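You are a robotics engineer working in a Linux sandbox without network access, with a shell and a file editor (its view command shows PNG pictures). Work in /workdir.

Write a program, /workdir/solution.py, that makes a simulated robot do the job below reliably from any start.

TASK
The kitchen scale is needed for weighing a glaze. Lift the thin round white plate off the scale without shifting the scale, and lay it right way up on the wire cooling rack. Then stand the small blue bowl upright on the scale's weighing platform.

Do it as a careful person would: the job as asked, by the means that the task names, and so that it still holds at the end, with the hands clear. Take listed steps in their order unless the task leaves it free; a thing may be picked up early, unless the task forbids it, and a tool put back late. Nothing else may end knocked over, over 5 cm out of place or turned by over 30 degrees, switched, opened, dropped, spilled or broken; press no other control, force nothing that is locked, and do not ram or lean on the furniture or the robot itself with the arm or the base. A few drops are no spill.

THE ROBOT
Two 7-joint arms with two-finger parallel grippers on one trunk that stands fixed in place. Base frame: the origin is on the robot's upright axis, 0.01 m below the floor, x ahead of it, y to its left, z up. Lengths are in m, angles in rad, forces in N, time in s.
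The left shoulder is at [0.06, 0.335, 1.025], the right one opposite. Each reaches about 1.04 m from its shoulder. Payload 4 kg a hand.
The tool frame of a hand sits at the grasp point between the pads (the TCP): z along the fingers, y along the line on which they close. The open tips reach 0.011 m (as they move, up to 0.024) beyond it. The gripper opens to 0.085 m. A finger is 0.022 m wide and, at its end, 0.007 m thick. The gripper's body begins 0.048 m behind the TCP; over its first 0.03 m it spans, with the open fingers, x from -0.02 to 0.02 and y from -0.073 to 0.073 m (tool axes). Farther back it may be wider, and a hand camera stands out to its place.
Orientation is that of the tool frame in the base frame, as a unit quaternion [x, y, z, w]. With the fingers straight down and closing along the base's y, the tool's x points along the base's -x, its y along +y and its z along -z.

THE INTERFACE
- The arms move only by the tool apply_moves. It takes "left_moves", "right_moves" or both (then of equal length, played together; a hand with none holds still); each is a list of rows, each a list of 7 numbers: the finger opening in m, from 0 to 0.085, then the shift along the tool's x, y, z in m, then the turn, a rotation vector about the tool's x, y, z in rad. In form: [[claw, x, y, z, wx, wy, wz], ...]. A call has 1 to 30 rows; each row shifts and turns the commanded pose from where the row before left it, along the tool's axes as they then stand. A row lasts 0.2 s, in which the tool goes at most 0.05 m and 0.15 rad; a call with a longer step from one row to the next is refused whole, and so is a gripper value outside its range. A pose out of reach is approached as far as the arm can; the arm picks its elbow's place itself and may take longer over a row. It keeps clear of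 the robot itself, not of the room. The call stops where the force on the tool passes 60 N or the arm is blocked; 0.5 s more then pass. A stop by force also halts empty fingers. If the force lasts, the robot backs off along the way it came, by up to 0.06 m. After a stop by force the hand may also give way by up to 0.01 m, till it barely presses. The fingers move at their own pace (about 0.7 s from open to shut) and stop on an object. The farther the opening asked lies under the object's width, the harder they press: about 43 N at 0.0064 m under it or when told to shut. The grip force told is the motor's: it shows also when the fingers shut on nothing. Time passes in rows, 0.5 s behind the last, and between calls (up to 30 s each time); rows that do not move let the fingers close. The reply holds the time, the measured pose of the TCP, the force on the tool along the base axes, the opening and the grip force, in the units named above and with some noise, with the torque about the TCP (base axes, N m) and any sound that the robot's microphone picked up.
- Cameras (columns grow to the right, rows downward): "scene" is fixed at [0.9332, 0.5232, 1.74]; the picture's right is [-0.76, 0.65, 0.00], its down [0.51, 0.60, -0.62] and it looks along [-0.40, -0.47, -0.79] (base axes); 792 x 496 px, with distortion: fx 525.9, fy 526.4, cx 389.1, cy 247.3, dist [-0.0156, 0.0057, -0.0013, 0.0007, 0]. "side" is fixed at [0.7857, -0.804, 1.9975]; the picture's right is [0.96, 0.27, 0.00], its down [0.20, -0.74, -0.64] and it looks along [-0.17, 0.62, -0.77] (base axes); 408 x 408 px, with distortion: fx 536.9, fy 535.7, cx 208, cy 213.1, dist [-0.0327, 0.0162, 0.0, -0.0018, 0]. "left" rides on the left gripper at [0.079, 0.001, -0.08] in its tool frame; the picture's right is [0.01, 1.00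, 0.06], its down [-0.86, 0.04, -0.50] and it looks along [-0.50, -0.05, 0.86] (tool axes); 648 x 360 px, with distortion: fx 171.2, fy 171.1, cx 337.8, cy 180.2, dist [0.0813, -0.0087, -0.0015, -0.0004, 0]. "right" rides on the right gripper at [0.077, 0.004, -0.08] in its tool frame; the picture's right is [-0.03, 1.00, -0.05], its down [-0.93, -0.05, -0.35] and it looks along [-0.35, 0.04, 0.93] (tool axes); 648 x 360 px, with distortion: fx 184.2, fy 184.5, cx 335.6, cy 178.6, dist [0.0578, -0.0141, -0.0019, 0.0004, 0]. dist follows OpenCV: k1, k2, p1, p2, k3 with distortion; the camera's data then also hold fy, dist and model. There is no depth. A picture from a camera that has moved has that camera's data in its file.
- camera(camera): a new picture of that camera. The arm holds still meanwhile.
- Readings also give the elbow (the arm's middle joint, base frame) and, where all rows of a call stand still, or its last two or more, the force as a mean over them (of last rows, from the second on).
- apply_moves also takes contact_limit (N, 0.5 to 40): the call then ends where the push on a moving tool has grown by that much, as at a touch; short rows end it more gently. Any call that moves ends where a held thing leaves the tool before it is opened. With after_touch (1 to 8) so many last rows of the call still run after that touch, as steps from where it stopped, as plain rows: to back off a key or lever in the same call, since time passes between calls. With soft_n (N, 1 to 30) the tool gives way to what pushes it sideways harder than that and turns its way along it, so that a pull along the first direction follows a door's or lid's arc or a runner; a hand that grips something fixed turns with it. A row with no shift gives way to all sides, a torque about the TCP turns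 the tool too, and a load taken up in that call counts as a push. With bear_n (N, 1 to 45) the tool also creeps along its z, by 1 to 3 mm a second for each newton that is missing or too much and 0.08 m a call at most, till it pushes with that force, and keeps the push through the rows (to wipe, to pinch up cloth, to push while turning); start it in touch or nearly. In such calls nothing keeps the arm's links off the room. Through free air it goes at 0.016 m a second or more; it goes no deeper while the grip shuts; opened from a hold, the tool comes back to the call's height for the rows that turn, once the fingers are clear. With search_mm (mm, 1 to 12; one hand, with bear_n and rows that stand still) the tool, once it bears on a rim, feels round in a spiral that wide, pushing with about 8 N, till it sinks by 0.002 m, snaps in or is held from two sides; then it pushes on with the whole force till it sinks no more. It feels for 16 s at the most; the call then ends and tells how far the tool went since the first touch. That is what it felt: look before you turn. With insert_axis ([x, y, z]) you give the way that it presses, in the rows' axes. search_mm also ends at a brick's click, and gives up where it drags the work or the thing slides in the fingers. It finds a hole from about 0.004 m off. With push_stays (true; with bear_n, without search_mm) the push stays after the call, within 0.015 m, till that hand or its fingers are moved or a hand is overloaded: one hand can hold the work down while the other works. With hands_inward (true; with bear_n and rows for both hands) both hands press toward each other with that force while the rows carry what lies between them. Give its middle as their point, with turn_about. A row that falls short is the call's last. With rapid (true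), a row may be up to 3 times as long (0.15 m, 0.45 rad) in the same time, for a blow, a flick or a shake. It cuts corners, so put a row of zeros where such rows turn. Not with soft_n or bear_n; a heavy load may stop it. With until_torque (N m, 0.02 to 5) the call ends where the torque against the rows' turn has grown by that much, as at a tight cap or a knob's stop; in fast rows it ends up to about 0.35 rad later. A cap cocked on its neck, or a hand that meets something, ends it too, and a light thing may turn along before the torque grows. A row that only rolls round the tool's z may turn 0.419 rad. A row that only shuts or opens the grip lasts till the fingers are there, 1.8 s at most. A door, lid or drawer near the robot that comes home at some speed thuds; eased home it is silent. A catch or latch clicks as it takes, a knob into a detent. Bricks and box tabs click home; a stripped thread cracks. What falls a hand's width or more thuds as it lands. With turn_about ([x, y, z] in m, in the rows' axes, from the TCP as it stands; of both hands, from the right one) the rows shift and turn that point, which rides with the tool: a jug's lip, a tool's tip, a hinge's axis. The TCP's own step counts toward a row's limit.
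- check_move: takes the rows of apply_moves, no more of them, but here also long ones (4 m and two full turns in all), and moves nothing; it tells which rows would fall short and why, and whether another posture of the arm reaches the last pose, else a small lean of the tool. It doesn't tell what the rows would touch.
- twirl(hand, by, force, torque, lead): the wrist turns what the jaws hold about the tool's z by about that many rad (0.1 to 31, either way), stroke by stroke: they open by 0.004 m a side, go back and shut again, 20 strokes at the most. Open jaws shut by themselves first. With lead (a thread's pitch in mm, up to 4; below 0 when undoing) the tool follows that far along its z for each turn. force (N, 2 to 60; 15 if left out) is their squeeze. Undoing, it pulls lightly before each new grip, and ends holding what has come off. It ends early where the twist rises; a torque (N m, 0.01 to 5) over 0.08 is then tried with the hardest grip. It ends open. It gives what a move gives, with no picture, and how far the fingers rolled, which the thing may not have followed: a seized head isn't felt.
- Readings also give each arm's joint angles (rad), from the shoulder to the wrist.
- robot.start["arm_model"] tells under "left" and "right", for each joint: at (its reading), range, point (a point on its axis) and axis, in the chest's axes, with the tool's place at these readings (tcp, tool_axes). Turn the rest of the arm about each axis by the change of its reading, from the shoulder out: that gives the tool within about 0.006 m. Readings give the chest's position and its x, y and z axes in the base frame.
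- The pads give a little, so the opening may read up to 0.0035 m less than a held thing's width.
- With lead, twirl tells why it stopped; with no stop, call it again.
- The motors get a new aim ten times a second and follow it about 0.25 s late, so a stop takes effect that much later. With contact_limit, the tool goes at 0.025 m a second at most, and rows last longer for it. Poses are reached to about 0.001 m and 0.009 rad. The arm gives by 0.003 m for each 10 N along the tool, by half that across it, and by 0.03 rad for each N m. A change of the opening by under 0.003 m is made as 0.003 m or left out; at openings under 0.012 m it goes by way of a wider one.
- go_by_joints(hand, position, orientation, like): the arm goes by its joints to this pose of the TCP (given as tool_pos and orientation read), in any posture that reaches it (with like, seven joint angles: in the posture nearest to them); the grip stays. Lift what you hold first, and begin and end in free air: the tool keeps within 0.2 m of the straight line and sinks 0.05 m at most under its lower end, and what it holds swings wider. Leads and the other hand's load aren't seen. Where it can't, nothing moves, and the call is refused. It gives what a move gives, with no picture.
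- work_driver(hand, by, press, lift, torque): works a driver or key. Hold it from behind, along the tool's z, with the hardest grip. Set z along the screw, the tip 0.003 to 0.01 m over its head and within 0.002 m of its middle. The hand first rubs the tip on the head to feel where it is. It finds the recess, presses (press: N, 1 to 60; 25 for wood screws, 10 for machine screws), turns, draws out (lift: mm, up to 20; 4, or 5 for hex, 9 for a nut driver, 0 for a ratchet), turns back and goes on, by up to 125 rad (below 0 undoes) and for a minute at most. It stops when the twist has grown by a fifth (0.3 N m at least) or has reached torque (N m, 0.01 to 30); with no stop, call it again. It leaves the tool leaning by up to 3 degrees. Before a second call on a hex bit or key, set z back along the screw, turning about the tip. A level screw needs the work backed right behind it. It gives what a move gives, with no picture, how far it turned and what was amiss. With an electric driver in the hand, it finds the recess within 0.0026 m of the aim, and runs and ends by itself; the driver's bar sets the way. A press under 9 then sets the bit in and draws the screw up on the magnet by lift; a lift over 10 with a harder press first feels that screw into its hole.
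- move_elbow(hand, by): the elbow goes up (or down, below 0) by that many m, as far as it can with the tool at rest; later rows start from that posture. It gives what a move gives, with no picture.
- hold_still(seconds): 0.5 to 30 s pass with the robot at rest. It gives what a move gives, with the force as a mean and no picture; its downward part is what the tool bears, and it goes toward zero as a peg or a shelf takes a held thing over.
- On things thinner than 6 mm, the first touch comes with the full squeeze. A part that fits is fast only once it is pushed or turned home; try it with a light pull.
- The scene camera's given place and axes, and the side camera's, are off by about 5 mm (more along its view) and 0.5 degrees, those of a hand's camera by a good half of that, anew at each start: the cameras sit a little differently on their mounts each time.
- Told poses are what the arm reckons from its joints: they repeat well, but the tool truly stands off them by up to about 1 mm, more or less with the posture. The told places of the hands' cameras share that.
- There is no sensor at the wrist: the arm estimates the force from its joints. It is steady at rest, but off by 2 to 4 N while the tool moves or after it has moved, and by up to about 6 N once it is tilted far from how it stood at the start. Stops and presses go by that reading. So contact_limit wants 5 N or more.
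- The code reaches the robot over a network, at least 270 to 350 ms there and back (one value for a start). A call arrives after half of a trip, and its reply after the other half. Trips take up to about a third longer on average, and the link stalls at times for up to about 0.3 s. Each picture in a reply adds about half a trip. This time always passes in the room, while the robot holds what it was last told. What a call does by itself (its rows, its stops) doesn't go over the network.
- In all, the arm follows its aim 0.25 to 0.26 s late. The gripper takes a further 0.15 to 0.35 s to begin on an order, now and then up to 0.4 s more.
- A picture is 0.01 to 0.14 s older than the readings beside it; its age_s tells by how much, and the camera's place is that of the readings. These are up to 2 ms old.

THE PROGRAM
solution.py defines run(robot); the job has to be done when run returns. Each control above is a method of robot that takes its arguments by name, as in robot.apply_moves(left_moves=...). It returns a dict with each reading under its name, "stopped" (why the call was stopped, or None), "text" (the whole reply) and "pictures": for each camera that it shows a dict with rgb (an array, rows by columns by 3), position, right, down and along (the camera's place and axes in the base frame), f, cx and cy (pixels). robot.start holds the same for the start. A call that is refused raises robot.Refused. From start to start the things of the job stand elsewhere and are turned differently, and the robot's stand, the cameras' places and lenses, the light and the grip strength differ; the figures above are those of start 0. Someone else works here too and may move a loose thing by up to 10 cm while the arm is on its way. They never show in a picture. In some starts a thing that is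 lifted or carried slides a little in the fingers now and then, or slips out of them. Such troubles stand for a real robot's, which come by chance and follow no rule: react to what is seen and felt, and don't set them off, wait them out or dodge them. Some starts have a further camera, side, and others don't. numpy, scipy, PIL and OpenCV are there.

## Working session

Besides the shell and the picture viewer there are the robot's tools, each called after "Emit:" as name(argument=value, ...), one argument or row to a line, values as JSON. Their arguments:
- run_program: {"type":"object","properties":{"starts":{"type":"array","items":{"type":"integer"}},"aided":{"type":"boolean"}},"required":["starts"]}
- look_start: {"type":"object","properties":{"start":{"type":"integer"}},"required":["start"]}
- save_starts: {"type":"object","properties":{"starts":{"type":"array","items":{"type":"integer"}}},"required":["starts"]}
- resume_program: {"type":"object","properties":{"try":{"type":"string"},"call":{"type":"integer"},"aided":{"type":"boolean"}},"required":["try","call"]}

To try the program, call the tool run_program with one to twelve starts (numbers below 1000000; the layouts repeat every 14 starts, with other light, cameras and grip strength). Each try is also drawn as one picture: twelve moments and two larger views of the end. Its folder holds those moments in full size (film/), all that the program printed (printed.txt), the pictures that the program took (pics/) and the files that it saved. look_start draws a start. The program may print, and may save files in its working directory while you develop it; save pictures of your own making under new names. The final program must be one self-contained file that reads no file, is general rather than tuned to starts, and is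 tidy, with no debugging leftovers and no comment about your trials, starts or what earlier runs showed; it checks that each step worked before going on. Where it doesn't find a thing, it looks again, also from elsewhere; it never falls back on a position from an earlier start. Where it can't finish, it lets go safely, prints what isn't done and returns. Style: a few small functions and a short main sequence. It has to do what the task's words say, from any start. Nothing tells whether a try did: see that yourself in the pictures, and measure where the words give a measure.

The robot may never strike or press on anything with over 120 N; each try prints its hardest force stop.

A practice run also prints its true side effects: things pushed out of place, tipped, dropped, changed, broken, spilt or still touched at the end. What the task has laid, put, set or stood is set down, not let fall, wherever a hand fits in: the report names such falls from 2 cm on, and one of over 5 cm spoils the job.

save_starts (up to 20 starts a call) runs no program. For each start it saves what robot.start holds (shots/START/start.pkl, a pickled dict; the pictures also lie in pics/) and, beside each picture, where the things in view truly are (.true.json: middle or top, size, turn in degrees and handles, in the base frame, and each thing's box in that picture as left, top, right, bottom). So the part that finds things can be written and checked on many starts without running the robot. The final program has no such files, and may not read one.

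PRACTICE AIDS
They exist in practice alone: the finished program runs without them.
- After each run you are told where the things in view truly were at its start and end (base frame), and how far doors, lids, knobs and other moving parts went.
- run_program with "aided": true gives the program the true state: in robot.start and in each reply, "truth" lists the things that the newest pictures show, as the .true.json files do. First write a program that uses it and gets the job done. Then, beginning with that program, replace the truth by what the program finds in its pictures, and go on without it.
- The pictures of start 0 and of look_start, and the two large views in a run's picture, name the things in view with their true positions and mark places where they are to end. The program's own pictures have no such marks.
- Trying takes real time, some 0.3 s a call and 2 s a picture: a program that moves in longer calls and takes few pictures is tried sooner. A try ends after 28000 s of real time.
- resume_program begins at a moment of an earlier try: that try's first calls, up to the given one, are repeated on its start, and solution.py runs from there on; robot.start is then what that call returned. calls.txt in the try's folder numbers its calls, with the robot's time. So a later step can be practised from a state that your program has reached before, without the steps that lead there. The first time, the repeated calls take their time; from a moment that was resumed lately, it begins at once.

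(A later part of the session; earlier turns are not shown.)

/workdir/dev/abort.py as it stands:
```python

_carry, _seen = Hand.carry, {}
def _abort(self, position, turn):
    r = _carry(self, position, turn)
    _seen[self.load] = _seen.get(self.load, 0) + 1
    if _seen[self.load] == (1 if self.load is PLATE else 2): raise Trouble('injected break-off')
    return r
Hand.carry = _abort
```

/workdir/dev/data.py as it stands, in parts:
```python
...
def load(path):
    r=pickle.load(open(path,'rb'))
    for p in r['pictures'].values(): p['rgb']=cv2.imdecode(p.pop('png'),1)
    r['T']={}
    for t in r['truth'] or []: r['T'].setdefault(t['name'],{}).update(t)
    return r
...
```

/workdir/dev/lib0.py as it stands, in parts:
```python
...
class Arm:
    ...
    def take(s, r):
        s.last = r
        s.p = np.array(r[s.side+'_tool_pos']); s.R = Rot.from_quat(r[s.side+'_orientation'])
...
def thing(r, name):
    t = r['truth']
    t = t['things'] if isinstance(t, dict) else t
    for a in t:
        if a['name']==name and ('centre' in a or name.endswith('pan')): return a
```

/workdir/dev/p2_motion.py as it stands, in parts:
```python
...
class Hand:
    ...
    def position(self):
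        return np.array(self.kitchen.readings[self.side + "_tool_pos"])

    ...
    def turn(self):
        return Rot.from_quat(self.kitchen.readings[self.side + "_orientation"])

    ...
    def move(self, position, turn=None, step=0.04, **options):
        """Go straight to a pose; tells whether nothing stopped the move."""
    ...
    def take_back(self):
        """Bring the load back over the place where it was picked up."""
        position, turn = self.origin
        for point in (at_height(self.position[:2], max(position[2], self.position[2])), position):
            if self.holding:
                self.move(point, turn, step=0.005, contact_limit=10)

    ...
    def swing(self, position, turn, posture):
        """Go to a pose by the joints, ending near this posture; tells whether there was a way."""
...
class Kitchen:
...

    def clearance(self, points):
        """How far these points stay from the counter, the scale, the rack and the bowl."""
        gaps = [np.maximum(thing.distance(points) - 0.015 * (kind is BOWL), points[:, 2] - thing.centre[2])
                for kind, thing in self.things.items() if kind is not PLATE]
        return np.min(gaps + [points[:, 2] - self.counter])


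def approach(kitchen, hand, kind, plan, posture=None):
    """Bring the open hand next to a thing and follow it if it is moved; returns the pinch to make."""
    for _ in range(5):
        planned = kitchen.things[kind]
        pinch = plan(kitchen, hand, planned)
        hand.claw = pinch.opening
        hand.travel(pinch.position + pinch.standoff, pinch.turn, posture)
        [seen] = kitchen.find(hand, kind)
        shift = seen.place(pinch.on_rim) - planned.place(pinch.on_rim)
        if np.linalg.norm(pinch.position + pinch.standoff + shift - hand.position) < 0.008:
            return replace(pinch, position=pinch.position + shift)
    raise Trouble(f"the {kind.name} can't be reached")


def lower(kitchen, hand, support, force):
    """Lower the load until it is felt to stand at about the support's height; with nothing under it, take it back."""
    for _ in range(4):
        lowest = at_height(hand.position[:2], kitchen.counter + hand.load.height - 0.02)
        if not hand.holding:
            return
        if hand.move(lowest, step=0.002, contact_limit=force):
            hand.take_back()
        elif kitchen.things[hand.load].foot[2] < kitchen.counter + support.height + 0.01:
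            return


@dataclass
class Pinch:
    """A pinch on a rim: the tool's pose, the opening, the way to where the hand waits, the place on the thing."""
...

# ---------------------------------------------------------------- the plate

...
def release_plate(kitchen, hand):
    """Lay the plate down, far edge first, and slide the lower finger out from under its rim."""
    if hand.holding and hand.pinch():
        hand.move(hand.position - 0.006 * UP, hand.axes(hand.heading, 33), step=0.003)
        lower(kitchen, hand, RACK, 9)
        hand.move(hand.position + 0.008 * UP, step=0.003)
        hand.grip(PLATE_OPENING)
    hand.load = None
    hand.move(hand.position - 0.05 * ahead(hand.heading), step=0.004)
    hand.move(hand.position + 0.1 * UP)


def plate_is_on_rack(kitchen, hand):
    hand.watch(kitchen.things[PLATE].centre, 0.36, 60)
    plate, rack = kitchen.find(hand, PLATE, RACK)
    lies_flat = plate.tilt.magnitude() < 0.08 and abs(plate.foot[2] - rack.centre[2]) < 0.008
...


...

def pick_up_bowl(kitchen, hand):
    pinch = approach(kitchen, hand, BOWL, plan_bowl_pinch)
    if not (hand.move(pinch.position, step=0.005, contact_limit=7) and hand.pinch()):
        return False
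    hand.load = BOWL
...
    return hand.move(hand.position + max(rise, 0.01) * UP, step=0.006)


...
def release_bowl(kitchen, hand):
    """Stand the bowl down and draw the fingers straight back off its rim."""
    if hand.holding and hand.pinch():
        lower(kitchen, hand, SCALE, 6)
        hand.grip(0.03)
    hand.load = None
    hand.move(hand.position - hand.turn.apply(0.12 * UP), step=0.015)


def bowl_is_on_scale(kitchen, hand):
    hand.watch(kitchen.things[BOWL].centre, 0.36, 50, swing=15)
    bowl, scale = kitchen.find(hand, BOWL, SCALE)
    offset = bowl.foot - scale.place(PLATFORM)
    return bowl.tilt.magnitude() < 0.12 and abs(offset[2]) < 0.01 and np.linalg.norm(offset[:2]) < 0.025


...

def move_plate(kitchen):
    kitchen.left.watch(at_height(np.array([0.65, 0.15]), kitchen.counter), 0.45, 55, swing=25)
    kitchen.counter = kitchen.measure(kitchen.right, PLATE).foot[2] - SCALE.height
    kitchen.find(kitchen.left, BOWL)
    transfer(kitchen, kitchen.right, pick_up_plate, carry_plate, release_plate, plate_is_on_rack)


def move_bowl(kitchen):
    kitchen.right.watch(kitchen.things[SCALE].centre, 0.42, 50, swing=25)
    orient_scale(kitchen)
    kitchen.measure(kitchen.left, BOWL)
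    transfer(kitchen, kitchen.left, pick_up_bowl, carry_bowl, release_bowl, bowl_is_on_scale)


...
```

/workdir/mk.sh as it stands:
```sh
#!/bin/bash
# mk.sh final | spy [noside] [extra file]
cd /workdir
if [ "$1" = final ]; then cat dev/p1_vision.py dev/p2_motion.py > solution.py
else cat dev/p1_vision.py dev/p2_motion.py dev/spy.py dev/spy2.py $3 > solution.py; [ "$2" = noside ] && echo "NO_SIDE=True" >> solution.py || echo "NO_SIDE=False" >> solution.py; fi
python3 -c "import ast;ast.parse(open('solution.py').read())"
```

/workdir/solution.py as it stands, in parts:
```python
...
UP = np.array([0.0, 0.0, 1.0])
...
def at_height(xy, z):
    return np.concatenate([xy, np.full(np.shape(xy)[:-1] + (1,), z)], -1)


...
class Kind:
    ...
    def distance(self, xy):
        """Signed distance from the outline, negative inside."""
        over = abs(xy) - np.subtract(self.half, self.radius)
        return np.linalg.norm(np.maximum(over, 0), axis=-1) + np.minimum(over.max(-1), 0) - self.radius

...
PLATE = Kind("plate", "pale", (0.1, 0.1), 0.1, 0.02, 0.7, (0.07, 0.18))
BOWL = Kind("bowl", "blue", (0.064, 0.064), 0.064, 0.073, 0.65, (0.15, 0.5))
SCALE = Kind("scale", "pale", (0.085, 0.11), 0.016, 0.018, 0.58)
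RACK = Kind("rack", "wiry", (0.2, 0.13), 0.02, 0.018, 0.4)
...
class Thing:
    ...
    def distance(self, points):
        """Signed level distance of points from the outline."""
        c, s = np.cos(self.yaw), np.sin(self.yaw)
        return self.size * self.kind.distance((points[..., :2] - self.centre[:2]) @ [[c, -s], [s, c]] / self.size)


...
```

Emit:
run_program(
  starts=[72,77,78,79,80,81],
  aided=true,
)

```text
start 72: the program ran to its end; ended at 250 s after 146 calls; force stops 0; side effects: none; picture: runs/019_start72/film.png
truly, at the start (base frame, m): side plate middle [0.68, 0.015, 0.93], turned -175.0 degrees; cooling rack top [0.739, -0.25, 0.921], turned -163.0 degrees; small bowl middle [0.636, 0.375, 0.939], turned 102.0 degrees; kitchen scale pan top [0.68, 0.015, 0.92], turned -175.0 degrees; kitchen scale tare button middle [0.615, 0.113, 0.921], slid to -0.0 (shut 0.0, open 0.002); kitchen scale middle [0.678, 0.033, 0.911], turned -175.0 degrees
truly, at the end (base frame, m): side plate middle [0.705, -0.25, 0.931], turned 164.0 degrees; cooling rack top [0.741, -0.251, 0.921], turned -163.0 degrees; small bowl middle [0.676, 0.014, 0.957], turned 73.0 degrees; kitchen scale pan top [0.68, 0.015, 0.92], turned -175.0 degrees; kitchen scale tare button middle [0.615, 0.113, 0.921], slid to -0.0 (shut 0.0, open 0.002); cooling rack middle [0.741, -0.251, 0.912], turned -163.0 degrees; kitchen scale middle [0.678, 0.033, 0.911], turned -175.0 degrees; whisk middle [0.761, 0.301, 0.929], turned -124.0 degrees; measuring jug middle [0.904, 0.264, 0.975], turned -87.0 degrees
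truly, parts that move: kitchen scale tare button slides from 0 (shut) to 2 (open) mm: -0 at the start, -0 to -0 on the way, -0 at the end
Done: the plate lies on the rack and the bowl stands on the scale.

start 77: the program ran to its end; ended at 245 s after 142 calls; force stops 0; side effects: none; picture: runs/019_start77/film.png
truly, at the start (base frame, m): side plate middle [0.686, -0.018, 0.921], turned 176.0 degrees; cooling rack top [0.79, -0.318, 0.911], turned -171.0 degrees; small bowl middle [0.697, 0.356, 0.93], turned -60.0 degrees; kitchen scale pan top [0.686, -0.018, 0.911], turned 176.0 degrees; kitchen scale tare button middle [0.638, 0.09, 0.912], slid to -0.0 (shut 0.0, open 0.002); kitchen scale middle [0.687, 0.0, 0.902], turned 176.0 degrees
truly, at the end (base frame, m): side plate middle [0.76, -0.316, 0.921], turned 149.0 degrees; cooling rack top [0.79, -0.318, 0.911], turned -171.0 degrees; small bowl middle [0.692, -0.015, 0.948], turned -81.0 degrees; kitchen scale pan top [0.686, -0.018, 0.911], turned 176.0 degrees; kitchen scale tare button middle [0.638, 0.09, 0.912], slid to -0.0 (shut 0.0, open 0.002); kitchen scale middle [0.687, 0.0, 0.902], turned 176.0 degrees; cooling rack middle [0.79, -0.318, 0.902], turned -171.0 degrees; whisk middle [0.798, 0.287, 0.92], turned -104.0 degrees
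truly, parts that move: kitchen scale tare button slides from 0 (shut) to 2 (open) mm: -0 at the start, -0 to -0 on the way, -0 at the end
Done: the plate lies on the rack and the bowl stands on the scale.

start 78: the program ran to its end; ended at 195 s after 118 calls; force stops 0; side effects: none; picture: runs/019_start78/film.png
truly, at the start (base frame, m): side plate middle [0.696, -0.014, 0.918], turned 170.0 degrees; cooling rack top [0.746, -0.328, 0.908], turned 2.0 degrees; small bowl middle [0.696, 0.305, 0.927], turned -142.0 degrees; kitchen scale pan top [0.696, -0.014, 0.908], turned 170.0 degrees; kitchen scale tare button middle [0.661, 0.098, 0.909], slid to -0.0 (shut 0.0, open 0.002)
truly, at the end (base frame, m): side plate middle [0.748, -0.319, 0.918], turned 143.0 degrees; cooling rack top [0.747, -0.328, 0.908], turned 2.0 degrees; small bowl middle [0.696, -0.013, 0.945], turned -165.0 degrees; kitchen scale pan top [0.696, -0.014, 0.908], turned 170.0 degrees; kitchen scale tare button middle [0.661, 0.098, 0.909], slid to -0.0 (shut 0.0, open 0.002); kitchen scale middle [0.7, 0.004, 0.899], turned 170.0 degrees; cooling rack middle [0.747, -0.328, 0.899], turned 2.0 degrees; whisk middle [0.828, 0.265, 0.917], turned -130.0 degrees
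truly, parts that move: kitchen scale tare button slides from 0 (shut) to 2 (open) mm: -0 at the start, -0 to -0 on the way, -0 at the end
Done: the plate lies on the rack and the bowl stands on the scale.

start 79: the program ran to its end; ended at 244 s after 148 calls; force stops 0; side effects: none; picture: runs/019_start79/film.png
truly, at the start (base frame, m): side plate middle [0.649, -0.132, 0.932], turned 166.0 degrees; cooling rack top [0.585, -0.357, 0.922], turned 173.0 degrees; small bowl middle [0.679, 0.297, 0.941], turned -115.0 degrees; kitchen scale pan top [0.649, -0.132, 0.922], turned 166.0 degrees; kitchen scale tare button middle [0.622, -0.017, 0.923], slid to -0.0 (shut 0.0, open 0.002); kitchen scale middle [0.654, -0.114, 0.913], turned 166.0 degrees; cooling rack middle [0.585, -0.357, 0.913], turned 173.0 degrees; whisk middle [0.793, 0.16, 0.931], turned -119.0 degrees
truly, at the end (base frame, m): side plate middle [0.562, -0.359, 0.932], turned 132.0 degrees; cooling rack top [0.585, -0.357, 0.922], turned 173.0 degrees; small bowl middle [0.65, -0.134, 0.959], turned -146.0 degrees; kitchen scale pan top [0.649, -0.132, 0.922], turned 166.0 degrees; cooling rack middle [0.585, -0.357, 0.913], turned 173.0 degrees; kitchen scale tare button middle [0.622, -0.017, 0.923], slid to -0.0 (shut 0.0, open 0.002); kitchen scale middle [0.654, -0.114, 0.913], turned 166.0 degrees; measuring jug middle [0.885, 0.042, 0.977], turned -60.0 degrees; whisk middle [0.793, 0.16, 0.931], turned -119.0 degrees
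truly, parts that move: kitchen scale tare button slides from 0 (shut) to 2 (open) mm: -0 at the start, -0 to -0 on the way, -0 at the end
Done: the plate lies on the rack and the bowl stands on the scale.

start 80: the program ran to its end; ended at 269 s after 153 calls; force stops 0; side effects: none; picture: runs/019_start80/film.png
truly, at the start (base frame, m): side plate middle [0.789, -0.024, 0.919], turned 175.0 degrees; cooling rack top [0.744, -0.316, 0.909], turned -178.0 degrees; small bowl middle [0.66, 0.28, 0.928], turned 104.0 degrees; kitchen scale pan top [0.789, -0.024, 0.909], turned 175.0 degrees; cooling rack middle [0.744, -0.316, 0.9], turned -178.0 degrees
truly, at the end (base frame, m): side plate middle [0.723, -0.31, 0.919], turned 153.0 degrees; cooling rack top [0.744, -0.316, 0.909], turned -178.0 degrees; small bowl middle [0.79, -0.027, 0.946], turned 90.0 degrees; kitchen scale pan top [0.789, -0.024, 0.909], turned 175.0 degrees; kitchen scale tare button middle [0.744, 0.085, 0.91], slid to -0.0 (shut 0.0, open 0.002); cooling rack middle [0.744, -0.316, 0.9], turned -178.0 degrees; kitchen scale middle [0.791, -0.006, 0.9], turned 175.0 degrees; whisk middle [0.887, 0.262, 0.918], turned -80.0 degrees
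truly, parts that move: kitchen scale tare button slides from 0 (shut) to 2 (open) mm: -0 at the start, -0 to -0 on the way, -0 at the end
Done: the plate lies on the rack and the bowl stands on the scale.

start 81: the program ran to its end; ended at 189 s after 118 calls; force stops 0; side effects: none; picture: runs/019_start81/film.png
truly, at the start (base frame, m): side plate middle [0.696, -0.056, 0.92], turned 174.0 degrees; cooling rack top [0.635, -0.282, 0.91], turned 173.0 degrees; small bowl middle [0.644, 0.159, 0.928], turned -180.0 degrees; kitchen scale pan top [0.696, -0.056, 0.91], turned 174.0 degrees; kitchen scale tare button middle [0.653, 0.054, 0.911], slid to -0.0 (shut 0.0, open 0.002); cooling rack middle [0.635, -0.282, 0.901], turned 173.0 degrees
truly, at the end (base frame, m): side plate middle [0.644, -0.283, 0.92], turned 154.0 degrees; cooling rack top [0.635, -0.282, 0.91], turned 173.0 degrees; small bowl middle [0.697, -0.062, 0.946], turned 163.0 degrees; kitchen scale pan top [0.696, -0.056, 0.91], turned 174.0 degrees; cooling rack middle [0.635, -0.282, 0.901], turned 173.0 degrees; kitchen scale tare button middle [0.653, 0.054, 0.911], slid to -0.0 (shut 0.0, open 0.002); kitchen scale middle [0.698, -0.038, 0.901], turned 174.0 degrees; whisk middle [0.827, 0.24, 0.918], turned -82.0 degrees
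truly, parts that move: kitchen scale tare button slides from 0 (shut) to 2 (open) mm: -0 at the start, -0 to -0 on the way, -0 at the end
Done: the plate lies on the rack and the bowl stands on the scale.
```

```bash
cd /workdir && python3 dev/sumlog.py 019 | cut -c1-200
```

```text
019_start72 t 248.2 | plate 0.87/2 bowl 0.79/5 scale 0.87/3 rack 0.42/36 | plate_is_on_rack! [0.02] [] Done: th
      true cooling rack [0.741, -0.251, 0.912, -163.0, 0] [0.902, 0.921]
019_start77 t 242.9 | plate 0.79/5 bowl 0.80/9 scale 0.78/5 rack 0.32/51 |  [0.05] [] Done: th
019_start78 t 193.4 | plate 0.91/2 bowl 0.89/2 scale 0.72/2 rack 0.45/10 |  [0.04] [] Done: th
019_start79 t 242.7 | plate 0.89/7 bowl 0.81/8 scale 0.79/2 rack 0.05/759 |  [0.03] [] Done: th
019_start80 t 267.5 | plate 0.76/11 bowl 0.77/33 scale 0.85/4 rack 0.16/145 |  [0.05] [] Done: th
019_start81 t 187.4 | plate 0.87/2 bowl 0.80/4 scale 0.72/4 rack 0.45/26 |  [0.04] [] Done: th
```

```bash
cd /workdir && ./mk.sh spy side dev/abort.py
```

```text
(no output)
```

Emit:
run_program(
  starts=[82,83,84],
  aided=true,
)

```text
start 82: the program ran to its end; ended at 336 s after 208 calls; force stops 0; side effects: none; picture: runs/020_start82/film.png
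truly, at the start (base frame, m): side plate middle [0.685, 0.088, 0.931], turned -160.0 degrees; cooling rack top [0.743, -0.262, 0.921], turned -2.0 degrees; small bowl middle [0.518, 0.342, 0.94], turned 22.0 degrees; kitchen scale pan top [0.685, 0.088, 0.921], turned -160.0 degrees; kitchen scale tare button middle [0.598, 0.167, 0.922], slid to -0.0 (shut 0.0, open 0.002); cooling rack middle [0.743, -0.262, 0.912], turned -2.0 degrees; kitchen scale middle [0.679, 0.105, 0.912], turned -160.0 degrees
truly, at the end (base frame, m): side plate middle [0.737, -0.256, 0.931], turned 171.0 degrees; cooling rack top [0.743, -0.262, 0.921], turned -2.0 degrees; small bowl middle [0.687, 0.087, 0.958], turned -5.0 degrees; kitchen scale pan top [0.685, 0.088, 0.921], turned -160.0 degrees; kitchen scale tare button middle [0.598, 0.167, 0.922], slid to -0.0 (shut 0.0, open 0.002); kitchen scale middle [0.679, 0.105, 0.912], turned -160.0 degrees; cooling rack middle [0.743, -0.262, 0.912], turned -2.0 degrees; whisk middle [0.816, 0.387, 0.93], turned -92.0 degrees
truly, parts that move: kitchen scale tare button slides from 0 (shut) to 2 (open) mm: -0 at the start, -0 to -0 on the way, -0 at the end
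Done: the plate lies on the rack and the bowl stands on the scale.

start 83: the program ran to its end; ended at 361 s after 213 calls; force stops 0; side effects: none; picture: runs/020_start83/film.png
truly, at the start (base frame, m): side plate middle [0.699, -0.008, 0.931], turned -171.0 degrees; cooling rack top [0.693, -0.324, 0.922], turned -156.0 degrees; small bowl middle [0.556, 0.316, 0.94], turned 39.0 degrees; kitchen scale pan top [0.699, -0.008, 0.921], turned -171.0 degrees; kitchen scale tare button middle [0.629, 0.086, 0.922], slid to -0.0 (shut 0.0, open 0.002); kitchen scale middle [0.696, 0.009, 0.912], turned -171.0 degrees
truly, at the end (base frame, m): side plate middle [0.702, -0.319, 0.932], turned 164.0 degrees; cooling rack top [0.693, -0.325, 0.922], turned -156.0 degrees; small bowl middle [0.698, -0.009, 0.958], turned 17.0 degrees; kitchen scale pan top [0.699, -0.008, 0.921], turned -171.0 degrees; kitchen scale tare button middle [0.629, 0.086, 0.922], slid to -0.0 (shut 0.0, open 0.002); cooling rack middle [0.693, -0.325, 0.913], turned -156.0 degrees; kitchen scale middle [0.696, 0.009, 0.912], turned -171.0 degrees; whisk middle [0.778, 0.279, 0.93], turned -128.0 degrees; measuring jug middle [0.915, 0.225, 0.976], turned -41.0 degrees
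truly, parts that move: kitchen scale tare button slides from 0 (shut) to 2 (open) mm: -0 at the start, -0 to -0 on the way, -0 at the end
Done: the plate lies on the rack and the bowl stands on the scale.

start 84: the program ran to its end; ended at 338 s after 201 calls; force stops 0; side effects: none; picture: runs/020_start84/film.png
truly, at the start (base frame, m): side plate middle [0.653, 0.036, 0.938], turned 166.0 degrees; cooling rack top [0.664, -0.246, 0.928], turned -178.0 degrees; small bowl middle [0.606, 0.316, 0.946], turned -50.0 degrees; kitchen scale pan top [0.653, 0.036, 0.928], turned 166.0 degrees; kitchen scale tare button middle [0.626, 0.15, 0.929], slid to -0.0 (shut 0.0, open 0.002); cooling rack middle [0.664, -0.246, 0.919], turned -178.0 degrees; kitchen scale middle [0.658, 0.053, 0.919], turned 166.0 degrees
truly, at the end (base frame, m): side plate middle [0.671, -0.24, 0.938], turned 149.0 degrees; cooling rack top [0.664, -0.246, 0.928], turned -178.0 degrees; small bowl middle [0.654, 0.033, 0.964], turned -72.0 degrees; kitchen scale pan top [0.653, 0.036, 0.928], turned 166.0 degrees; kitchen scale tare button middle [0.626, 0.15, 0.929], slid to -0.0 (shut 0.0, open 0.002); cooling rack middle [0.664, -0.246, 0.919], turned -178.0 degrees; kitchen scale middle [0.658, 0.053, 0.919], turned 166.0 degrees
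truly, parts that move: kitchen scale tare button slides from 0 (shut) to 2 (open) mm: -0 at the start, -0 to -0 on the way, -0 at the end
Done: the plate lies on the rack and the bowl stands on the scale.
```

```bash
cd /workdir && python3 dev/sumlog.py 020 | cut -c1-200; sed 's/ q=\[[^]]*\]//' runs/020_start82/log.txt | cut -c1-150 | sed -n '/Breaking/,/<< release/p'
```

```text
020_start82 t 334.2 | plate 0.88/2 bowl 0.84/4 scale 0.87/2 rack 0.71/4 | plate_is_on_rack! bowl_is_on_scale! [0.05, 0.06] [] Done: th
020_start83 t 358.1 | plate 0.87/8 bowl 0.85/6 scale 0.87/2 rack 0.68/10 | plate_is_on_rack! bowl_is_on_scale! [0.04, 0.04] [] Done: th
020_start84 t 335.2 | plate 0.92/2 bowl 0.86/2 scale 0.82/3 rack 0.69/9 | plate_is_on_rack! bowl_is_on_scale! [0.05, 0.05] [] Done: th
Breaking off this attempt: injected break-off.
#56 r t=98.5 p=[0.649, -0.2212, 0.9696] F=[0.0, -0.8, -3.3] w=0.0044 
      true side plate [0.745, -0.211, 0.955, -160.0, 5] [0.934, 0.975]
#57 r t=105.3 p=[0.6107, -0.077, 0.9684] F=[0.2, 0.9, -2.9] w=0.0044 
      true side plate [0.706, -0.066, 0.953, -161.0, 5] [0.931, 0.975]
#58 r t=112.3 p=[0.5718, 0.0661, 0.9677] F=[0.6, 0.0, -3.4] w=0.0044 
      true side plate [0.667, 0.077, 0.952, -160.0, 5] [0.93, 0.974]
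#59 r t=113.2 p=[0.5716, 0.0709, 0.9683] F=[-0.2, -0.3, -3.5] w=0.0044 
      true side plate [0.666, 0.082, 0.953, -161.0, 5] [0.931, 0.974]
>> release_plate
#60 r t=114.5 p=[0.5716, 0.0708, 0.9684] F=[-0.2, -0.4, -3.5] w=0.0044 
#61 r t=116.2 p=[0.5707, 0.072, 0.9634] F=[-0.8, -1.3, -1.1] w=0.0044 
      true side plate [0.664, 0.082, 0.939, -160.0, 10] [0.908, 0.971]
#62 r t=120.0 p=[0.5706, 0.0718, 0.9414] F=[0.2, 1.5, 1.8] w=0.0056 stopped in row 15 (right hand): TOUCH
      true side plate [0.666, 0.082, 0.931, -161.0, 0] [0.921, 0.941]
#63 r t=121.4 p=[0.5712, 0.0718, 0.9498] F=[0.4, 0.0, 0.0] w=0.0052 
      true side plate [0.666, 0.082, 0.934, -161.0, 4] [0.916, 0.953]
#64 r t=123.0 p=[0.5715, 0.0719, 0.949] F=[2.0, -0.2, 0.6] w=0.02 
      true side plate [0.666, 0.082, 0.931, -161.0, 0] [0.921, 0.941]
#65 r t=126.4 p=[0.5213, 0.0666, 0.9488] F=[1.6, -0.4, 0.9] w=0.02 
#66 r t=127.8 p=[0.522, 0.0666, 1.0489] F=[0.3, -0.3, -0.4] w=0.02 
<< release_plate None
Breaking off this attempt: injected break-off.
#158 l t=266.5 p=[0.6002, 0.1833, 1.0045] F=[-0.2, -0.6, -4.1] w=0.0056 
      true small bowl [0.659, 0.18, 0.98, 18.0, 2] [0.941, 1.019]
#159 l t=273.3 p=[0.545, 0.3194, 1.0025] F=[1.3, -1.4, -2.5] w=0.0056 
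      true small bowl [0.604, 0.317, 0.978, 19.0, 2] [0.939, 1.017]
>> release_bowl
#160 l t=274.5 p=[0.5451, 0.3195, 1.0026] F=[1.2, -1.3, -2.5] w=0.0056 
#161 l t=279.7 p=[0.5454, 0.3199, 0.9652] F=[0.8, -0.7, -3.6] w=0.0056 stopped in row 22 (left hand): TOUCH
      true small bowl [0.604, 0.317, 0.941, 19.0, 2] [0.902, 0.98]
#162 l t=281.4 p=[0.5454, 0.3199, 0.9653] F=[0.5, -0.3, -2.3] w=0.03 
      true small bowl [0.605, 0.318, 0.94, 19.0, 0] [0.903, 0.976]
#163 l t=283.8 p=[0.5083, 0.3196, 1.08] F=[-2.0, -2.1, -1.5] w=0.03 
<< release_bowl None
```

```bash
cd /workdir && python3 - <<'E'
def rep(a,b):
    global s
    assert s.count(a)==1,(a,s.count(a))
    s=s.replace(a,b)
def doc(head,text):
    ind=' '*(len(head)-len(head.lstrip())+4)
    rep(head+'\n',head+'\n'+ind+'"""'+text+'"""\n')
s=open('dev/p2_motion.py').read()
rep('''    def clearance(self, points):''','''    def ground(self, point):
        """The height of the counter, the scale or the rack under a point."""
        supports = [self.things[SCALE], self.things[RACK]]
        return max([self.counter] + [thing.centre[2] for thing in supports if thing.distance(point) < 0.04])

    def clearance(self, points):''')
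i=s.index('def lower('); j=s.index('@dataclass\nclass Pinch')
s=s[:i]+'''def lower(kitchen, hand, force):
    """Lower the load until it is felt to stand where its support is seen; with nothing under it, take it back."""
    for _ in range(4):
        lowest = at_height(hand.position[:2], kitchen.counter + hand.load.height - 0.02)
        touched = not hand.move(lowest, step=0.002, contact_limit=force)
        foot = kitchen.things[hand.load].foot
        if not hand.holding or (touched and foot[2] < kitchen.ground(foot) + 0.01):
            return
        if not touched:
            hand.take_back()


'''+s[j:]
rep('lower(kitchen, hand, RACK, 9)','lower(kitchen, hand, force=9)')
rep('lower(kitchen, hand, SCALE, 6)','lower(kitchen, hand, force=6)')
# put Pinch ahead of approach
i=s.index('@dataclass\nclass Pinch'); j=s.index('# ---------------------------------------------------------------- the plate')
pinch=s[i:j]; s=s[:i]+s[j:]
rep('def approach(',pinch+'def approach(')
doc('def plate_is_on_rack(kitchen, hand):','Look whether the plate lies flat on the rack, well inside its frame.')
doc('def pick_up_bowl(kitchen, hand):','Pinch the rim and lift the bowl just high enough to pass over the scale.')
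doc('def bowl_is_on_scale(kitchen, hand):','Look whether the bowl stands upright in the middle of the platform.')
doc('def move_plate(kitchen):','Survey the counter, then lay the plate on the rack while the left hand watches.')
doc('def move_bowl(kitchen):','Stand the bowl on the scale while the right hand watches.')
open('dev/p2_motion.py','w').write(s)
E
./mk.sh final; awk 'length>120{print FNR": "length}' solution.py; wc -l solution.py; grep -n "print\|open(\|truth\|pickle" solution.py; python3 -m pyflakes solution.py 2>&1 | head; sed -n '/the robot in the kitchen/,$p' solution.py
```

```text
831 solution.py
798:            print(f"Breaking off this attempt: {trouble}.")
829:        print("Done: the plate lies on the rack and the bowl stands on the scale.")
831:        print(f"Not done: {'; '.join(to_do)} ({trouble}).")
python3.13: No module named pyflakes
# ---------------------------------------------------------------- the robot in the kitchen

class Hand:
    """One arm with its gripper, the kind of thing that it carries, and the pose at which it took that up."""

    def __init__(self, kitchen, side):
        self.kitchen, self.side, self.sign = kitchen, side, SIDES[side]
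        self.shoulder = np.array([0.06, 0.335 * self.sign, 1.025])
        self.claw, self.load, self.origin = 0.085, None, (self.position, self.turn)

    @property
    def position(self):
        return np.array(self.kitchen.readings[self.side + "_tool_pos"])

    @property
    def turn(self):
        return Rot.from_quat(self.kitchen.readings[self.side + "_orientation"])

    @property
    def heading(self):
        across = self.turn.apply([self.sign, 0, 0])
        return np.arctan2(across[0], -across[1])

    @property
    def holding(self):
        return self.claw == 0 and 0.0015 < self.kitchen.readings[self.side + "_grip_width"] < 0.02

    def bearing(self, point):
        return np.arctan2(point[1] - self.shoulder[1], point[0] - self.shoulder[0])

    def axes(self, heading, dip):
        """The tool's turn with the fingers dip degrees below level, one over the other, the camera inward."""
        along = np.cos(np.radians(dip)) * ahead(heading) - np.sin(np.radians(dip)) * UP
        across = self.sign * np.cross(ahead(heading), UP)
        return Rot.from_matrix(np.c_[across, np.cross(along, across), along])

    def play(self, rows, **options):
        """Run rows of shifts and turns, and keep the elbow well over the counter; tells whether all rows ran."""
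        robot, rows = self.kitchen.robot, [[float(self.claw), *map(float, row)] for row in rows]
        reply = self.kitchen.readings = robot.apply_moves(**{self.side + "_moves": rows}, **options)
        if reply[self.side + "_elbow"][2] < self.kitchen.counter + 0.2:
            self.kitchen.readings = robot.move_elbow(hand=self.side, by=0.15)
        return not reply["stopped"]

    def grip(self, claw):
        self.claw = claw
        self.play(np.zeros((2, 6)))

    def pinch(self):
        """Shut the fingers; tells whether a rim is between them."""
        self.grip(0)
        return self.holding

    def move(self, position, turn=None, step=0.04, **options):
        """Go straight to a pose; tells whether nothing stopped the move."""
        start, start_turn = self.position, self.turn
        shift = position - start
        spin = np.zeros(3) if turn is None else (start_turn.inv() * turn).as_rotvec()
        count = 1 + int(max(np.linalg.norm(shift) / step, np.linalg.norm(spin) / (0.02 + 2.5 * step)))
        rows = [np.r_[(start_turn * Rot.from_rotvec(spin * i / count)).inv().apply(shift), spin] / count
                for i in range(count)]
        free = all(self.play(rows[i:i + 30], **options) for i in range(0, count, 30))
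        if self.load:
            things = self.kitchen.things
            things[self.load] = things[self.load].moved(start, self.position - start, self.turn * start_turn.inv())
        return free

    def carry(self, position, turn):
        """Take the load gently to a pose of the hand; tells whether it is still held."""
        if self.holding and not self.move(position, turn, step=0.013) and self.pinch():
            raise Trouble(f"the {self.load.name} met something on its way")
        return self.holding

    def take_back(self):
        """Bring the load back over the place where it was picked up."""
        position, turn = self.origin
        for point in (at_height(self.position[:2], max(position[2], self.position[2])), position):
            if self.holding:
                self.move(point, turn, step=0.005, contact_limit=10)

    def travel(self, position, turn, posture=None):
        """Take the empty hand to a pose, high over everything unless the pose is close by."""
        if np.linalg.norm(position - self.position) > 0.06 or (turn.inv() * self.turn).magnitude() > 0.4:
            height = self.kitchen.counter + 0.2
            if self.position[2] < height - 0.01:
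                self.move(at_height(self.position[:2], height))
            above = at_height(position[:2], max(position[2], height))
            if not (posture and self.swing(above, turn, posture)):
                self.move(above, turn)
        if not self.move(position, turn, step=0.025):
            raise Trouble(f"the {self.side} hand met something on its way")

    def swing(self, position, turn, posture):
        """Go to a pose by the joints, ending near this posture; tells whether there was a way."""
        try:
            self.kitchen.readings = self.kitchen.robot.go_by_joints(
                hand=self.side, position=position.tolist(), orientation=turn.as_quat().tolist(), like=posture)
        except self.kitchen.robot.Refused:
            return False
        return True

    def watch(self, point, distance, dip, roll=0, swing=0):
        """Aim the hand's camera at a point; the angles are in degrees, swing brings the hand outward."""
        turn = self.axes(self.bearing(point) - self.sign * np.radians(swing), dip)
        turn = turn * Rot.from_rotvec(self.sign * np.radians(roll) * UP)
        self.claw = 0.085
        self.travel(point - turn.apply([0.078 - 0.17 * distance, 0, distance - 0.08]), turn)


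class Kitchen:
    """The robot with its cameras, and where it last saw each thing."""

    def __init__(self, robot):
        self.robot, self.readings = robot, robot.start
        self.mounts = {camera: Mount(camera in SIDES) for camera in robot.start["pictures"]}
        self.left, self.right = Hand(self, "left"), Hand(self, "right")
        self.things, self.views, self.counter = {}, [], NOMINAL_COUNTER

    def look(self, cameras):
        return [View(self.robot.camera(camera=camera)["pictures"][camera], self.mounts[camera], self.readings)
                for camera in cameras]

    def guesses(self, kind, covers):
        """Poses to start a fit from: the last one, the best one on the map, and that one leaning each way."""
        top, known = self.counter + kind.height, self.things.get(kind)
        if known:
            yield known
        if kind is SCALE:
            region, heights = (known or self.things[PLATE]).distance(GRID) < 0.03, [top]
            yaws = (known.yaw if known else 0) + np.radians(np.arange(-90, 90, 5))
        else:
            region, heights, yaws = IN_REACH, top + np.arange(-0.024, 0.07, 0.012), [0]
        sizes = [known.size] if known else [0.96, 1, 1.04]
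        rough = search_outline(self.views, kind, region, heights, sizes, yaws, covers)
        rough.measured = bool(known and known.measured)
        yield rough
        for lean, heading in product(kind.leans, np.radians(np.arange(0, 360, 45))):
            raised = rough.centre + 0.55 * lean * kind.height * UP
            yield replace(rough, centre=raised, lean=tuple(lean * ahead(heading)[:2]))

    def is_possible(self, thing):
        """Whether a thing can be there: on or just over the counter, with its rim at the hand that holds it."""
        holders = [hand for hand in (self.left, self.right) if hand.load is thing.kind and hand.holding]
        return (-0.04 < thing.foot[2] - self.counter < 0.1
                and all(abs(thing.distance(hand.position)) < 0.035 for hand in holders))

    def spot(self, kind):
        """The first convincing fit of a thing in the newest views, or else the best one."""
        covers = [] if kind.is_round else [thing for thing in self.things.values() if thing.kind not in (kind, RACK)]
        if kind is RACK:
            return search_rack(self.views, self.counter + RACK.height, covers)
        fits = []
        for guess in self.guesses(kind, covers):
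            fit = refine(self.views, guess, covers)
            fit.score *= self.is_possible(fit)
            fits.append(fit)
            if fit.score > kind.min_score + 0.15:
                break
        return max(fits, key=lambda fit: fit.score)

    def find(self, scout, *kinds):
        """Find things in new pictures of all cameras; if need be the empty scout hand looks from elsewhere."""
        home, claw = (scout.position, scout.turn), scout.claw
        self.views = self.look(self.mounts)
        for kind in kinds:
            lookouts = [None, (0.42, 50, 0, 0), (0.48, 45, -60, 30), (0.48, 45, 60, 15)]
            while (thing := self.spot(kind)).score < kind.min_score:
                if not lookouts:
                    raise Trouble(f"the {kind.name} is nowhere to be seen")
                if lookout := lookouts.pop(0):
                    in_front = at_height(scout.shoulder[:2] * [1, 0.6] + [0.6, 0], self.counter)
                    scout.watch(self.things[kind].centre if kind in self.things else in_front, *lookout)
                self.views = self.look(self.mounts)
            self.things[kind] = thing
        if np.linalg.norm(scout.position - home[0]) > 0.01:
            scout.claw = claw
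            scout.travel(*home)
        return [self.things[kind] for kind in kinds]

    def measure(self, hand, kind):
        """Look at a thing with the hand turned three ways, which fixes its size and how the cameras sit."""
        for _ in range(3):
            [thing], views = self.find(hand, kind), []
            for dip, roll, swing in ((60, 55, 10), (62, -110, 10), (42, 0, 0)):
                hand.watch(thing.centre, 0.21 + 0.8 * thing.radius, dip, roll, swing)
                views += self.look([hand.side])
            views += self.look(camera for camera in self.mounts if camera not in SIDES)
            thing = refine(views, thing, calibrate=True)
            if thing.measured:
                self.things[kind] = thing
                return thing
        raise Trouble(f"the {kind.name} could not be measured")

    def ground(self, point):
        """The height of the counter, the scale or the rack under a point."""
        supports = [self.things[SCALE], self.things[RACK]]
        return max([self.counter] + [thing.centre[2] for thing in supports if thing.distance(point) < 0.04])

    def clearance(self, points):
        """How far these points stay from the counter, the scale, the rack and the bowl."""
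        gaps = [np.maximum(thing.distance(points) - 0.015 * (kind is BOWL), points[:, 2] - thing.centre[2])
                for kind, thing in self.things.items() if kind is not PLATE]
        return np.min(gaps + [points[:, 2] - self.counter])


@dataclass
class Pinch:
    """A pinch on a rim: the tool's pose, the opening, the way to where the hand waits, the place on the thing."""
    position: np.ndarray
    turn: Rot
    opening: float
    standoff: np.ndarray
    on_rim: np.ndarray
    firm: bool = True


def approach(kitchen, hand, kind, plan, posture=None):
    """Bring the open hand next to a thing and follow it if it is moved; returns the pinch to make."""
    for _ in range(5):
        planned = kitchen.things[kind]
        pinch = plan(kitchen, hand, planned)
        hand.claw = pinch.opening
        hand.travel(pinch.position + pinch.standoff, pinch.turn, posture)
        [seen] = kitchen.find(hand, kind)
        shift = seen.place(pinch.on_rim) - planned.place(pinch.on_rim)
        if np.linalg.norm(pinch.position + pinch.standoff + shift - hand.position) < 0.008:
            return replace(pinch, position=pinch.position + shift)
    raise Trouble(f"the {kind.name} can't be reached")


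def lower(kitchen, hand, force):
    """Lower the load until it is felt to stand where its support is seen; with nothing under it, take it back."""
    for _ in range(4):
        lowest = at_height(hand.position[:2], kitchen.counter + hand.load.height - 0.02)
        touched = not hand.move(lowest, step=0.002, contact_limit=force)
        foot = kitchen.things[hand.load].foot
        if not hand.holding or (touched and foot[2] < kitchen.ground(foot) + 0.01):
            return
        if not touched:
            hand.take_back()


# ---------------------------------------------------------------- the plate

FINGERTIP = 0.0235
PLATE_OPENING = 0.02
PLATE_POSTURE = [0.1, 0.7, -0.9, 1.7, 1.5, 1.3, 0.0]
# The underside of the right hand in tool axes: fingertip, finger, knuckle, camera and wrist.
FINGER_BACK = [(-0.017, FINGERTIP), (-0.03, -0.02), (-0.066, -0.068)]
UNDERSIDE = np.array([[x, y, z] for x in (-0.011, 0.011) for y, z in FINGER_BACK]
                     + [[0.1, -0.025, -0.08], [0, -0.045, -0.14], [0, -0.045, -0.2]])
# Ways to pinch the plate: how far the fingers reach over the rim, their dip, and the tool's height over the rim.
DEEP, SHALLOW, WEDGED, STEEP = (0.028, 27, 0.003), (0.015, 27, 0.003), (0.019, 31, 0.008), (0.014, 42, 0.007)


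def best_heading(kitchen, hand, centre, pose_at):
    """The heading whose pose keeps the hand clearest and suits the arm best, and the room that it leaves."""
    options = []
    for offset in np.radians(np.arange(-44, 43, 2)):
        heading = hand.bearing(centre) - 0.5 + offset
        position, turn = pose_at(heading)
        if 0.32 < np.linalg.norm(position - turn.apply(0.31 * UP) - hand.shoulder) < 0.69:
            points = position + turn.apply(UNDERSIDE)
            room = kitchen.clearance(np.vstack([points, points - 0.035 * ahead(heading) + 0.003 * UP]))
            options.append((min(room, 0.01) - 0.002 * abs(offset), heading, room))
    if not options:
        raise Trouble("the plate or the rack is out of reach")
    return max(options)[1:]


def plan_plate_pinch(kitchen, hand, plate):
    """The deepest pinch on the plate's rim that leaves room for the lower finger."""
    def pose_at(heading):
        turn = plate.tilt * hand.axes(heading, dip)
        return plate.place(-PLATE.radius * ahead(heading)) + turn.apply([0, height, depth - FINGERTIP]), turn

    ways = [(DEEP, 0.005), (SHALLOW, 0.003), (WEDGED, -0.001), (STEEP, -0.001)]
    for way, margin in ways:
        depth, dip, height = way
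        heading, room = best_heading(kitchen, hand, plate.centre, pose_at)
        if room > margin and (way is not SHALLOW or kitchen.things[SCALE].distance(plate.centre) < -0.05):
            return Pinch(*pose_at(heading), PLATE_OPENING, 0.032 * UP - (depth + 0.015) * ahead(heading),
                         -PLATE.radius * ahead(heading), firm=way is not SHALLOW)
    raise Trouble("there is no room for a finger under the plate's rim")


def pick_up_plate(kitchen, hand):
    """Pinch the rim and lift; a plate that overhangs the scale too little is first set a bit farther out."""
    kitchen.find(hand, SCALE, RACK)
    for _ in range(3):
        pinch = approach(kitchen, hand, PLATE, plan_plate_pinch, PLATE_POSTURE)
        outward = -kitchen.things[PLATE].tilt.apply(ahead(hand.heading))
        if not (hand.move(pinch.position + 0.035 * outward + 0.003 * UP, step=0.004, contact_limit=7)
                and hand.move(pinch.position, step=0.003, contact_limit=7) and hand.pinch()):
            return False
        hand.load = PLATE
        if pinch.firm:
            height = max(hand.position[2] + 0.015, kitchen.counter + SCALE.height + 0.047)
            return hand.move(at_height(hand.position[:2], height), hand.axes(hand.heading, 25.5), step=0.004)
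        for shift in (0.004 * UP, 0.022 * outward, -0.004 * UP):
            hand.move(hand.position + shift, step=0.003)
        hand.load = None
        hand.grip(PLATE_OPENING)
        hand.move(hand.position + 0.03 * outward, step=0.005)
        hand.move(hand.position + 0.03 * UP, step=0.01)
    return False


def carry_plate(kitchen, hand):
    """Carry the plate low over the middle of the rack."""
    def pose_at(heading):
        swing = Rot.from_rotvec((heading - hand.heading) * UP)
        position = rack.centre + swing.apply(hand.position - plate.centre)
        return at_height(position[:2], rack.centre[2] + 0.047), hand.axes(heading, 25.5)

    for _ in range(4):
        plate, rack = kitchen.find(kitchen.left, PLATE, RACK)
        if np.linalg.norm((plate.centre - rack.centre)[:2]) < 0.015:
            return
        heading, _ = best_heading(kitchen, hand, rack.centre, pose_at)
        if not hand.carry(*pose_at(heading)):
            return


def release_plate(kitchen, hand):
    """Lay the plate down, far edge first, and slide the lower finger out from under its rim."""
    if hand.holding and hand.pinch():
        hand.move(hand.position - 0.006 * UP, hand.axes(hand.heading, 33), step=0.003)
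        lower(kitchen, hand, force=9)
        hand.move(hand.position + 0.008 * UP, step=0.003)
        hand.grip(PLATE_OPENING)
    hand.load = None
    hand.move(hand.position - 0.05 * ahead(hand.heading), step=0.004)
    hand.move(hand.position + 0.1 * UP)


def plate_is_on_rack(kitchen, hand):
    """Look whether the plate lies flat on the rack, well inside its frame."""
    hand.watch(kitchen.things[PLATE].centre, 0.36, 60)
    plate, rack = kitchen.find(hand, PLATE, RACK)
    lies_flat = plate.tilt.magnitude() < 0.08 and abs(plate.foot[2] - rack.centre[2]) < 0.008
    return lies_flat and rack.distance(plate.centre) < -0.09


# ---------------------------------------------------------------- the bowl

# Places on the scale, whose display lies toward its -y: the weighing platform's middle and the tare button.
PLATFORM, TARE_BUTTON = [0, 0.018, 0], [0.0545, -0.0865, 0]
BOWL_CLEARANCE = 0.018  # how high the bowl is carried over the scale


def plan_bowl_pinch(kitchen, hand, bowl):
    """A pinch from above on the side of the rim that faces the shoulder."""
    heading = hand.bearing(bowl.centre)
    turn, on_rim = bowl.tilt * hand.axes(heading, 73), -(BOWL.radius - 0.001) * ahead(heading)
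    return Pinch(bowl.place(on_rim) + turn.apply(0.008 * UP), turn, 0.036, turn.apply(-0.06 * UP), on_rim)


def pick_up_bowl(kitchen, hand):
    """Pinch the rim and lift the bowl just high enough to pass over the scale."""
    pinch = approach(kitchen, hand, BOWL, plan_bowl_pinch)
    if not (hand.move(pinch.position, step=0.005, contact_limit=7) and hand.pinch()):
        return False
    hand.load = BOWL
    rise = kitchen.counter + SCALE.height + BOWL_CLEARANCE - kitchen.things[BOWL].foot[2]
    return hand.move(hand.position + max(rise, 0.01) * UP, step=0.006)


def orient_scale(kitchen):
    """Tell the bare scale's ends apart by its dark display and button, so that PLATFORM is on the right side."""
    [scale] = kitchen.find(kitchen.right, SCALE)
    panel = np.array([[x, y, 0] for x in np.linspace(-0.065, 0.065, 44) for y in np.linspace(-0.096, -0.078, 7)])
    darker = 0
    for view in kitchen.views:
        pixels = view.project(np.stack([scale.place(panel), scale.place(-panel)]))
        this_end, other_end = sample(view.tones[..., 0], pixels)
        darker += sample(view.free_of([kitchen.things[BOWL]]), pixels).min(0) @ (other_end - this_end)
    scale.yaw += np.pi * (darker < 0)


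def free_room(kitchen, bowl, scale):
    """A map of the distance to whatever the newest views show besides bare counter, the bowl and the scale."""
    frees = [cv2.erode(view.free_of([bowl, scale]), np.ones((13, 13))) for view in kitchen.views]
    seen, busy = sum(view.maps("wiry", kitchen.counter + 0.028, free) for view, free in zip(kitchen.views, frees))[:2]
    busy = cv2.blur(busy, (9, 9)) / np.maximum(cv2.blur(seen, (9, 9)), 1)
    bare = (busy < 0.65) | (bowl.distance(GRID) < 0.005) | (scale.distance(GRID) < 0.005)
    return CELL * cv2.distanceTransform(np.uint8(bare), cv2.DIST_L2, 5)


def route(bowl, scale, room):
    """Two points for the bowl's foot to pass: low round the clutter and the tare button, or else over them."""
    straight = np.linspace(bowl.foot, scale.place(PLATFORM), 4)
    straight[:, 2] = scale.centre[2] + BOWL_CLEARANCE
    sideways = np.cross(UP, straight[3] - straight[0]) / max(np.linalg.norm(straight[3] - straight[0]), 0.01)
    counter_front = min(bowl.foot[0] - 0.01, scale.centre[0] - 0.12)
    options = [(-1, straight[[0, 3]] + 0.03 * UP)]
    for asides in product(np.arange(-4, 5) * 0.02, repeat=2):
        corners = straight + np.outer([0, *asides, 0], sideways)
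        path = np.linspace(corners[:-1, :2], corners[1:, :2], 12)
        if sample(room, (path - GRID[0, 0])[..., ::-1] / CELL).min() > 0.06 and path[..., 0].min() > counter_front:
            from_button = np.linalg.norm(path - scale.place(TARE_BUTTON)[:2], axis=-1).min()
            length = np.linalg.norm(np.diff(corners, axis=0), axis=1).sum()
            options.append((min(from_button, 0.045) - 0.3 * length, corners[1:3]))
    return list(max(options, key=lambda option: option[0])[1])


def carry_bowl(kitchen, hand):
    """Carry the bowl level over the platform, stretch by stretch; stop over bare counter if it has slid far."""
    bowl, scale = kitchen.find(kitchen.right, BOWL, SCALE)
    way = route(bowl, scale, free_room(kitchen, bowl, scale))
    for _ in range(6):
        foot = way.pop(0) if way else scale.place(PLATFORM) + BOWL_CLEARANCE * UP
        turn = Rot.from_rotvec((hand.bearing(foot) - hand.heading) * UP) * bowl.tilt.inv()
        if not hand.carry(foot + turn.apply(hand.position - bowl.foot), turn * hand.turn):
            return
        bowl, scale = kitchen.find(kitchen.right, BOWL, SCALE)
        arrived = np.linalg.norm((bowl.foot - scale.place(PLATFORM))[:2]) < 0.007 and bowl.tilt.magnitude() < 0.1
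        over_counter = scale.distance(bowl.foot) > 0.055 and foot[2] < scale.centre[2] + 0.03
        if arrived or (over_counter and hand.position[2] > bowl.centre[2] + 0.003):
            return


def release_bowl(kitchen, hand):
    """Stand the bowl down and draw the fingers straight back off its rim."""
    if hand.holding and hand.pinch():
        lower(kitchen, hand, force=6)
        hand.grip(0.03)
    hand.load = None
    hand.move(hand.position - hand.turn.apply(0.12 * UP), step=0.015)


def bowl_is_on_scale(kitchen, hand):
    """Look whether the bowl stands upright in the middle of the platform."""
    hand.watch(kitchen.things[BOWL].centre, 0.36, 50, swing=15)
    bowl, scale = kitchen.find(hand, BOWL, SCALE)
    offset = bowl.foot - scale.place(PLATFORM)
    return bowl.tilt.magnitude() < 0.12 and abs(offset[2]) < 0.01 and np.linalg.norm(offset[:2]) < 0.025


# ---------------------------------------------------------------- the job

def transfer(kitchen, hand, pick_up, carry, release, is_done):
    """Pick a thing up, carry it over and set it down, anew from where it is if it slips or stands badly."""
    for _ in range(6):
        try:
            lifted = pick_up(kitchen, hand)
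            hand.origin = hand.position, hand.turn
            if lifted:
                carry(kitchen, hand)
        except (Trouble, kitchen.robot.Refused) as trouble:
            print(f"Breaking off this attempt: {trouble}.")
            hand.take_back()
        release(kitchen, hand)
        if is_done(kitchen, hand):
            return
    raise Trouble("six attempts failed")


def move_plate(kitchen):
    """Survey the counter, then lay the plate on the rack while the left hand watches."""
    kitchen.left.watch(at_height(np.array([0.65, 0.15]), kitchen.counter), 0.45, 55, swing=25)
    kitchen.counter = kitchen.measure(kitchen.right, PLATE).foot[2] - SCALE.height
    kitchen.find(kitchen.left, BOWL)
    transfer(kitchen, kitchen.right, pick_up_plate, carry_plate, release_plate, plate_is_on_rack)


def move_bowl(kitchen):
    """Stand the bowl on the scale while the right hand watches."""
    kitchen.right.watch(kitchen.things[SCALE].centre, 0.42, 50, swing=25)
    orient_scale(kitchen)
    kitchen.measure(kitchen.left, BOWL)
    transfer(kitchen, kitchen.left, pick_up_bowl, carry_bowl, release_bowl, bowl_is_on_scale)


def run(robot):
    kitchen = Kitchen(robot)
    to_do = {"lay the plate on the rack": move_plate, "stand the bowl on the scale": move_bowl}
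    try:
        for name, step in list(to_do.items()):
            step(kitchen)
            del to_do[name]
        print("Done: the plate lies on the rack and the bowl stands on the scale.")
    except (Trouble, robot.Refused) as trouble:
        print(f"Not done: {'; '.join(to_do)} ({trouble}).")
```

```bash
cd /workdir && python3 - <<'E'
def rep(a,b):
    global s
    assert s.count(a)==1,(a,s.count(a))
    s=s.replace(a,b)
s=open('dev/p2_motion.py').read()
rep("0.085, None, (self.position, self.turn)","0.085, None, None")
rep("and the pose at which it took that up.","and a pose just over where it took that.")
rep('''    def move(self, position, turn=None''','''    def take(self, kind):
        """Pinch a thing's rim and make it the load; tells whether that worked."""
        if self.pinch():
            self.load, self.origin = kind, (self.position + 0.035 * UP, self.turn)
        return self.holding

    def move(self, position, turn=None''')
rep('''contact_limit=7) and hand.pinch()):
            return False
        hand.load = PLATE
''','''contact_limit=7) and hand.take(PLATE)):
            return False
''')
rep('''contact_limit=7) and hand.pinch()):
        return False
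    hand.load = BOWL
''','''contact_limit=7) and hand.take(BOWL)):
        return False
''')
rep('''            lifted = pick_up(kitchen, hand)
            hand.origin = hand.position, hand.turn
            if lifted:
''','''            if pick_up(kitchen, hand):
''')
rep('''        if np.linalg.norm(position - self.position) > 0.06 or (turn.inv() * self.turn).magnitude() > 0.4:
            height = self.kitchen.counter + 0.2
            if self.position[2] < height - 0.01:
                self.move(at_height(self.position[:2], height))
            above = at_height(position[:2], max(position[2], height))
            if not (posture and self.swing(above, turn, posture)):
                self.move(above, turn)
        if not self.move(position, turn, step=0.025):
''','''        free, height = True, self.kitchen.counter + 0.2
        if np.linalg.norm(position - self.position) > 0.06 or (turn.inv() * self.turn).magnitude() > 0.4:
            if self.position[2] < height - 0.01:
                free = self.move(at_height(self.position[:2], height))
            above = at_height(position[:2], max(position[2], height))
            if free and not (posture and self.swing(above, turn, posture)):
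                free = self.move(above, turn)
        if not (free and self.move(position, turn, step=0.025)):
''')
open('dev/p2_motion.py','w').write(s)
E
./mk.sh final; awk 'length>120{print FNR": "length}' solution.py
```

```text
(no output)
```

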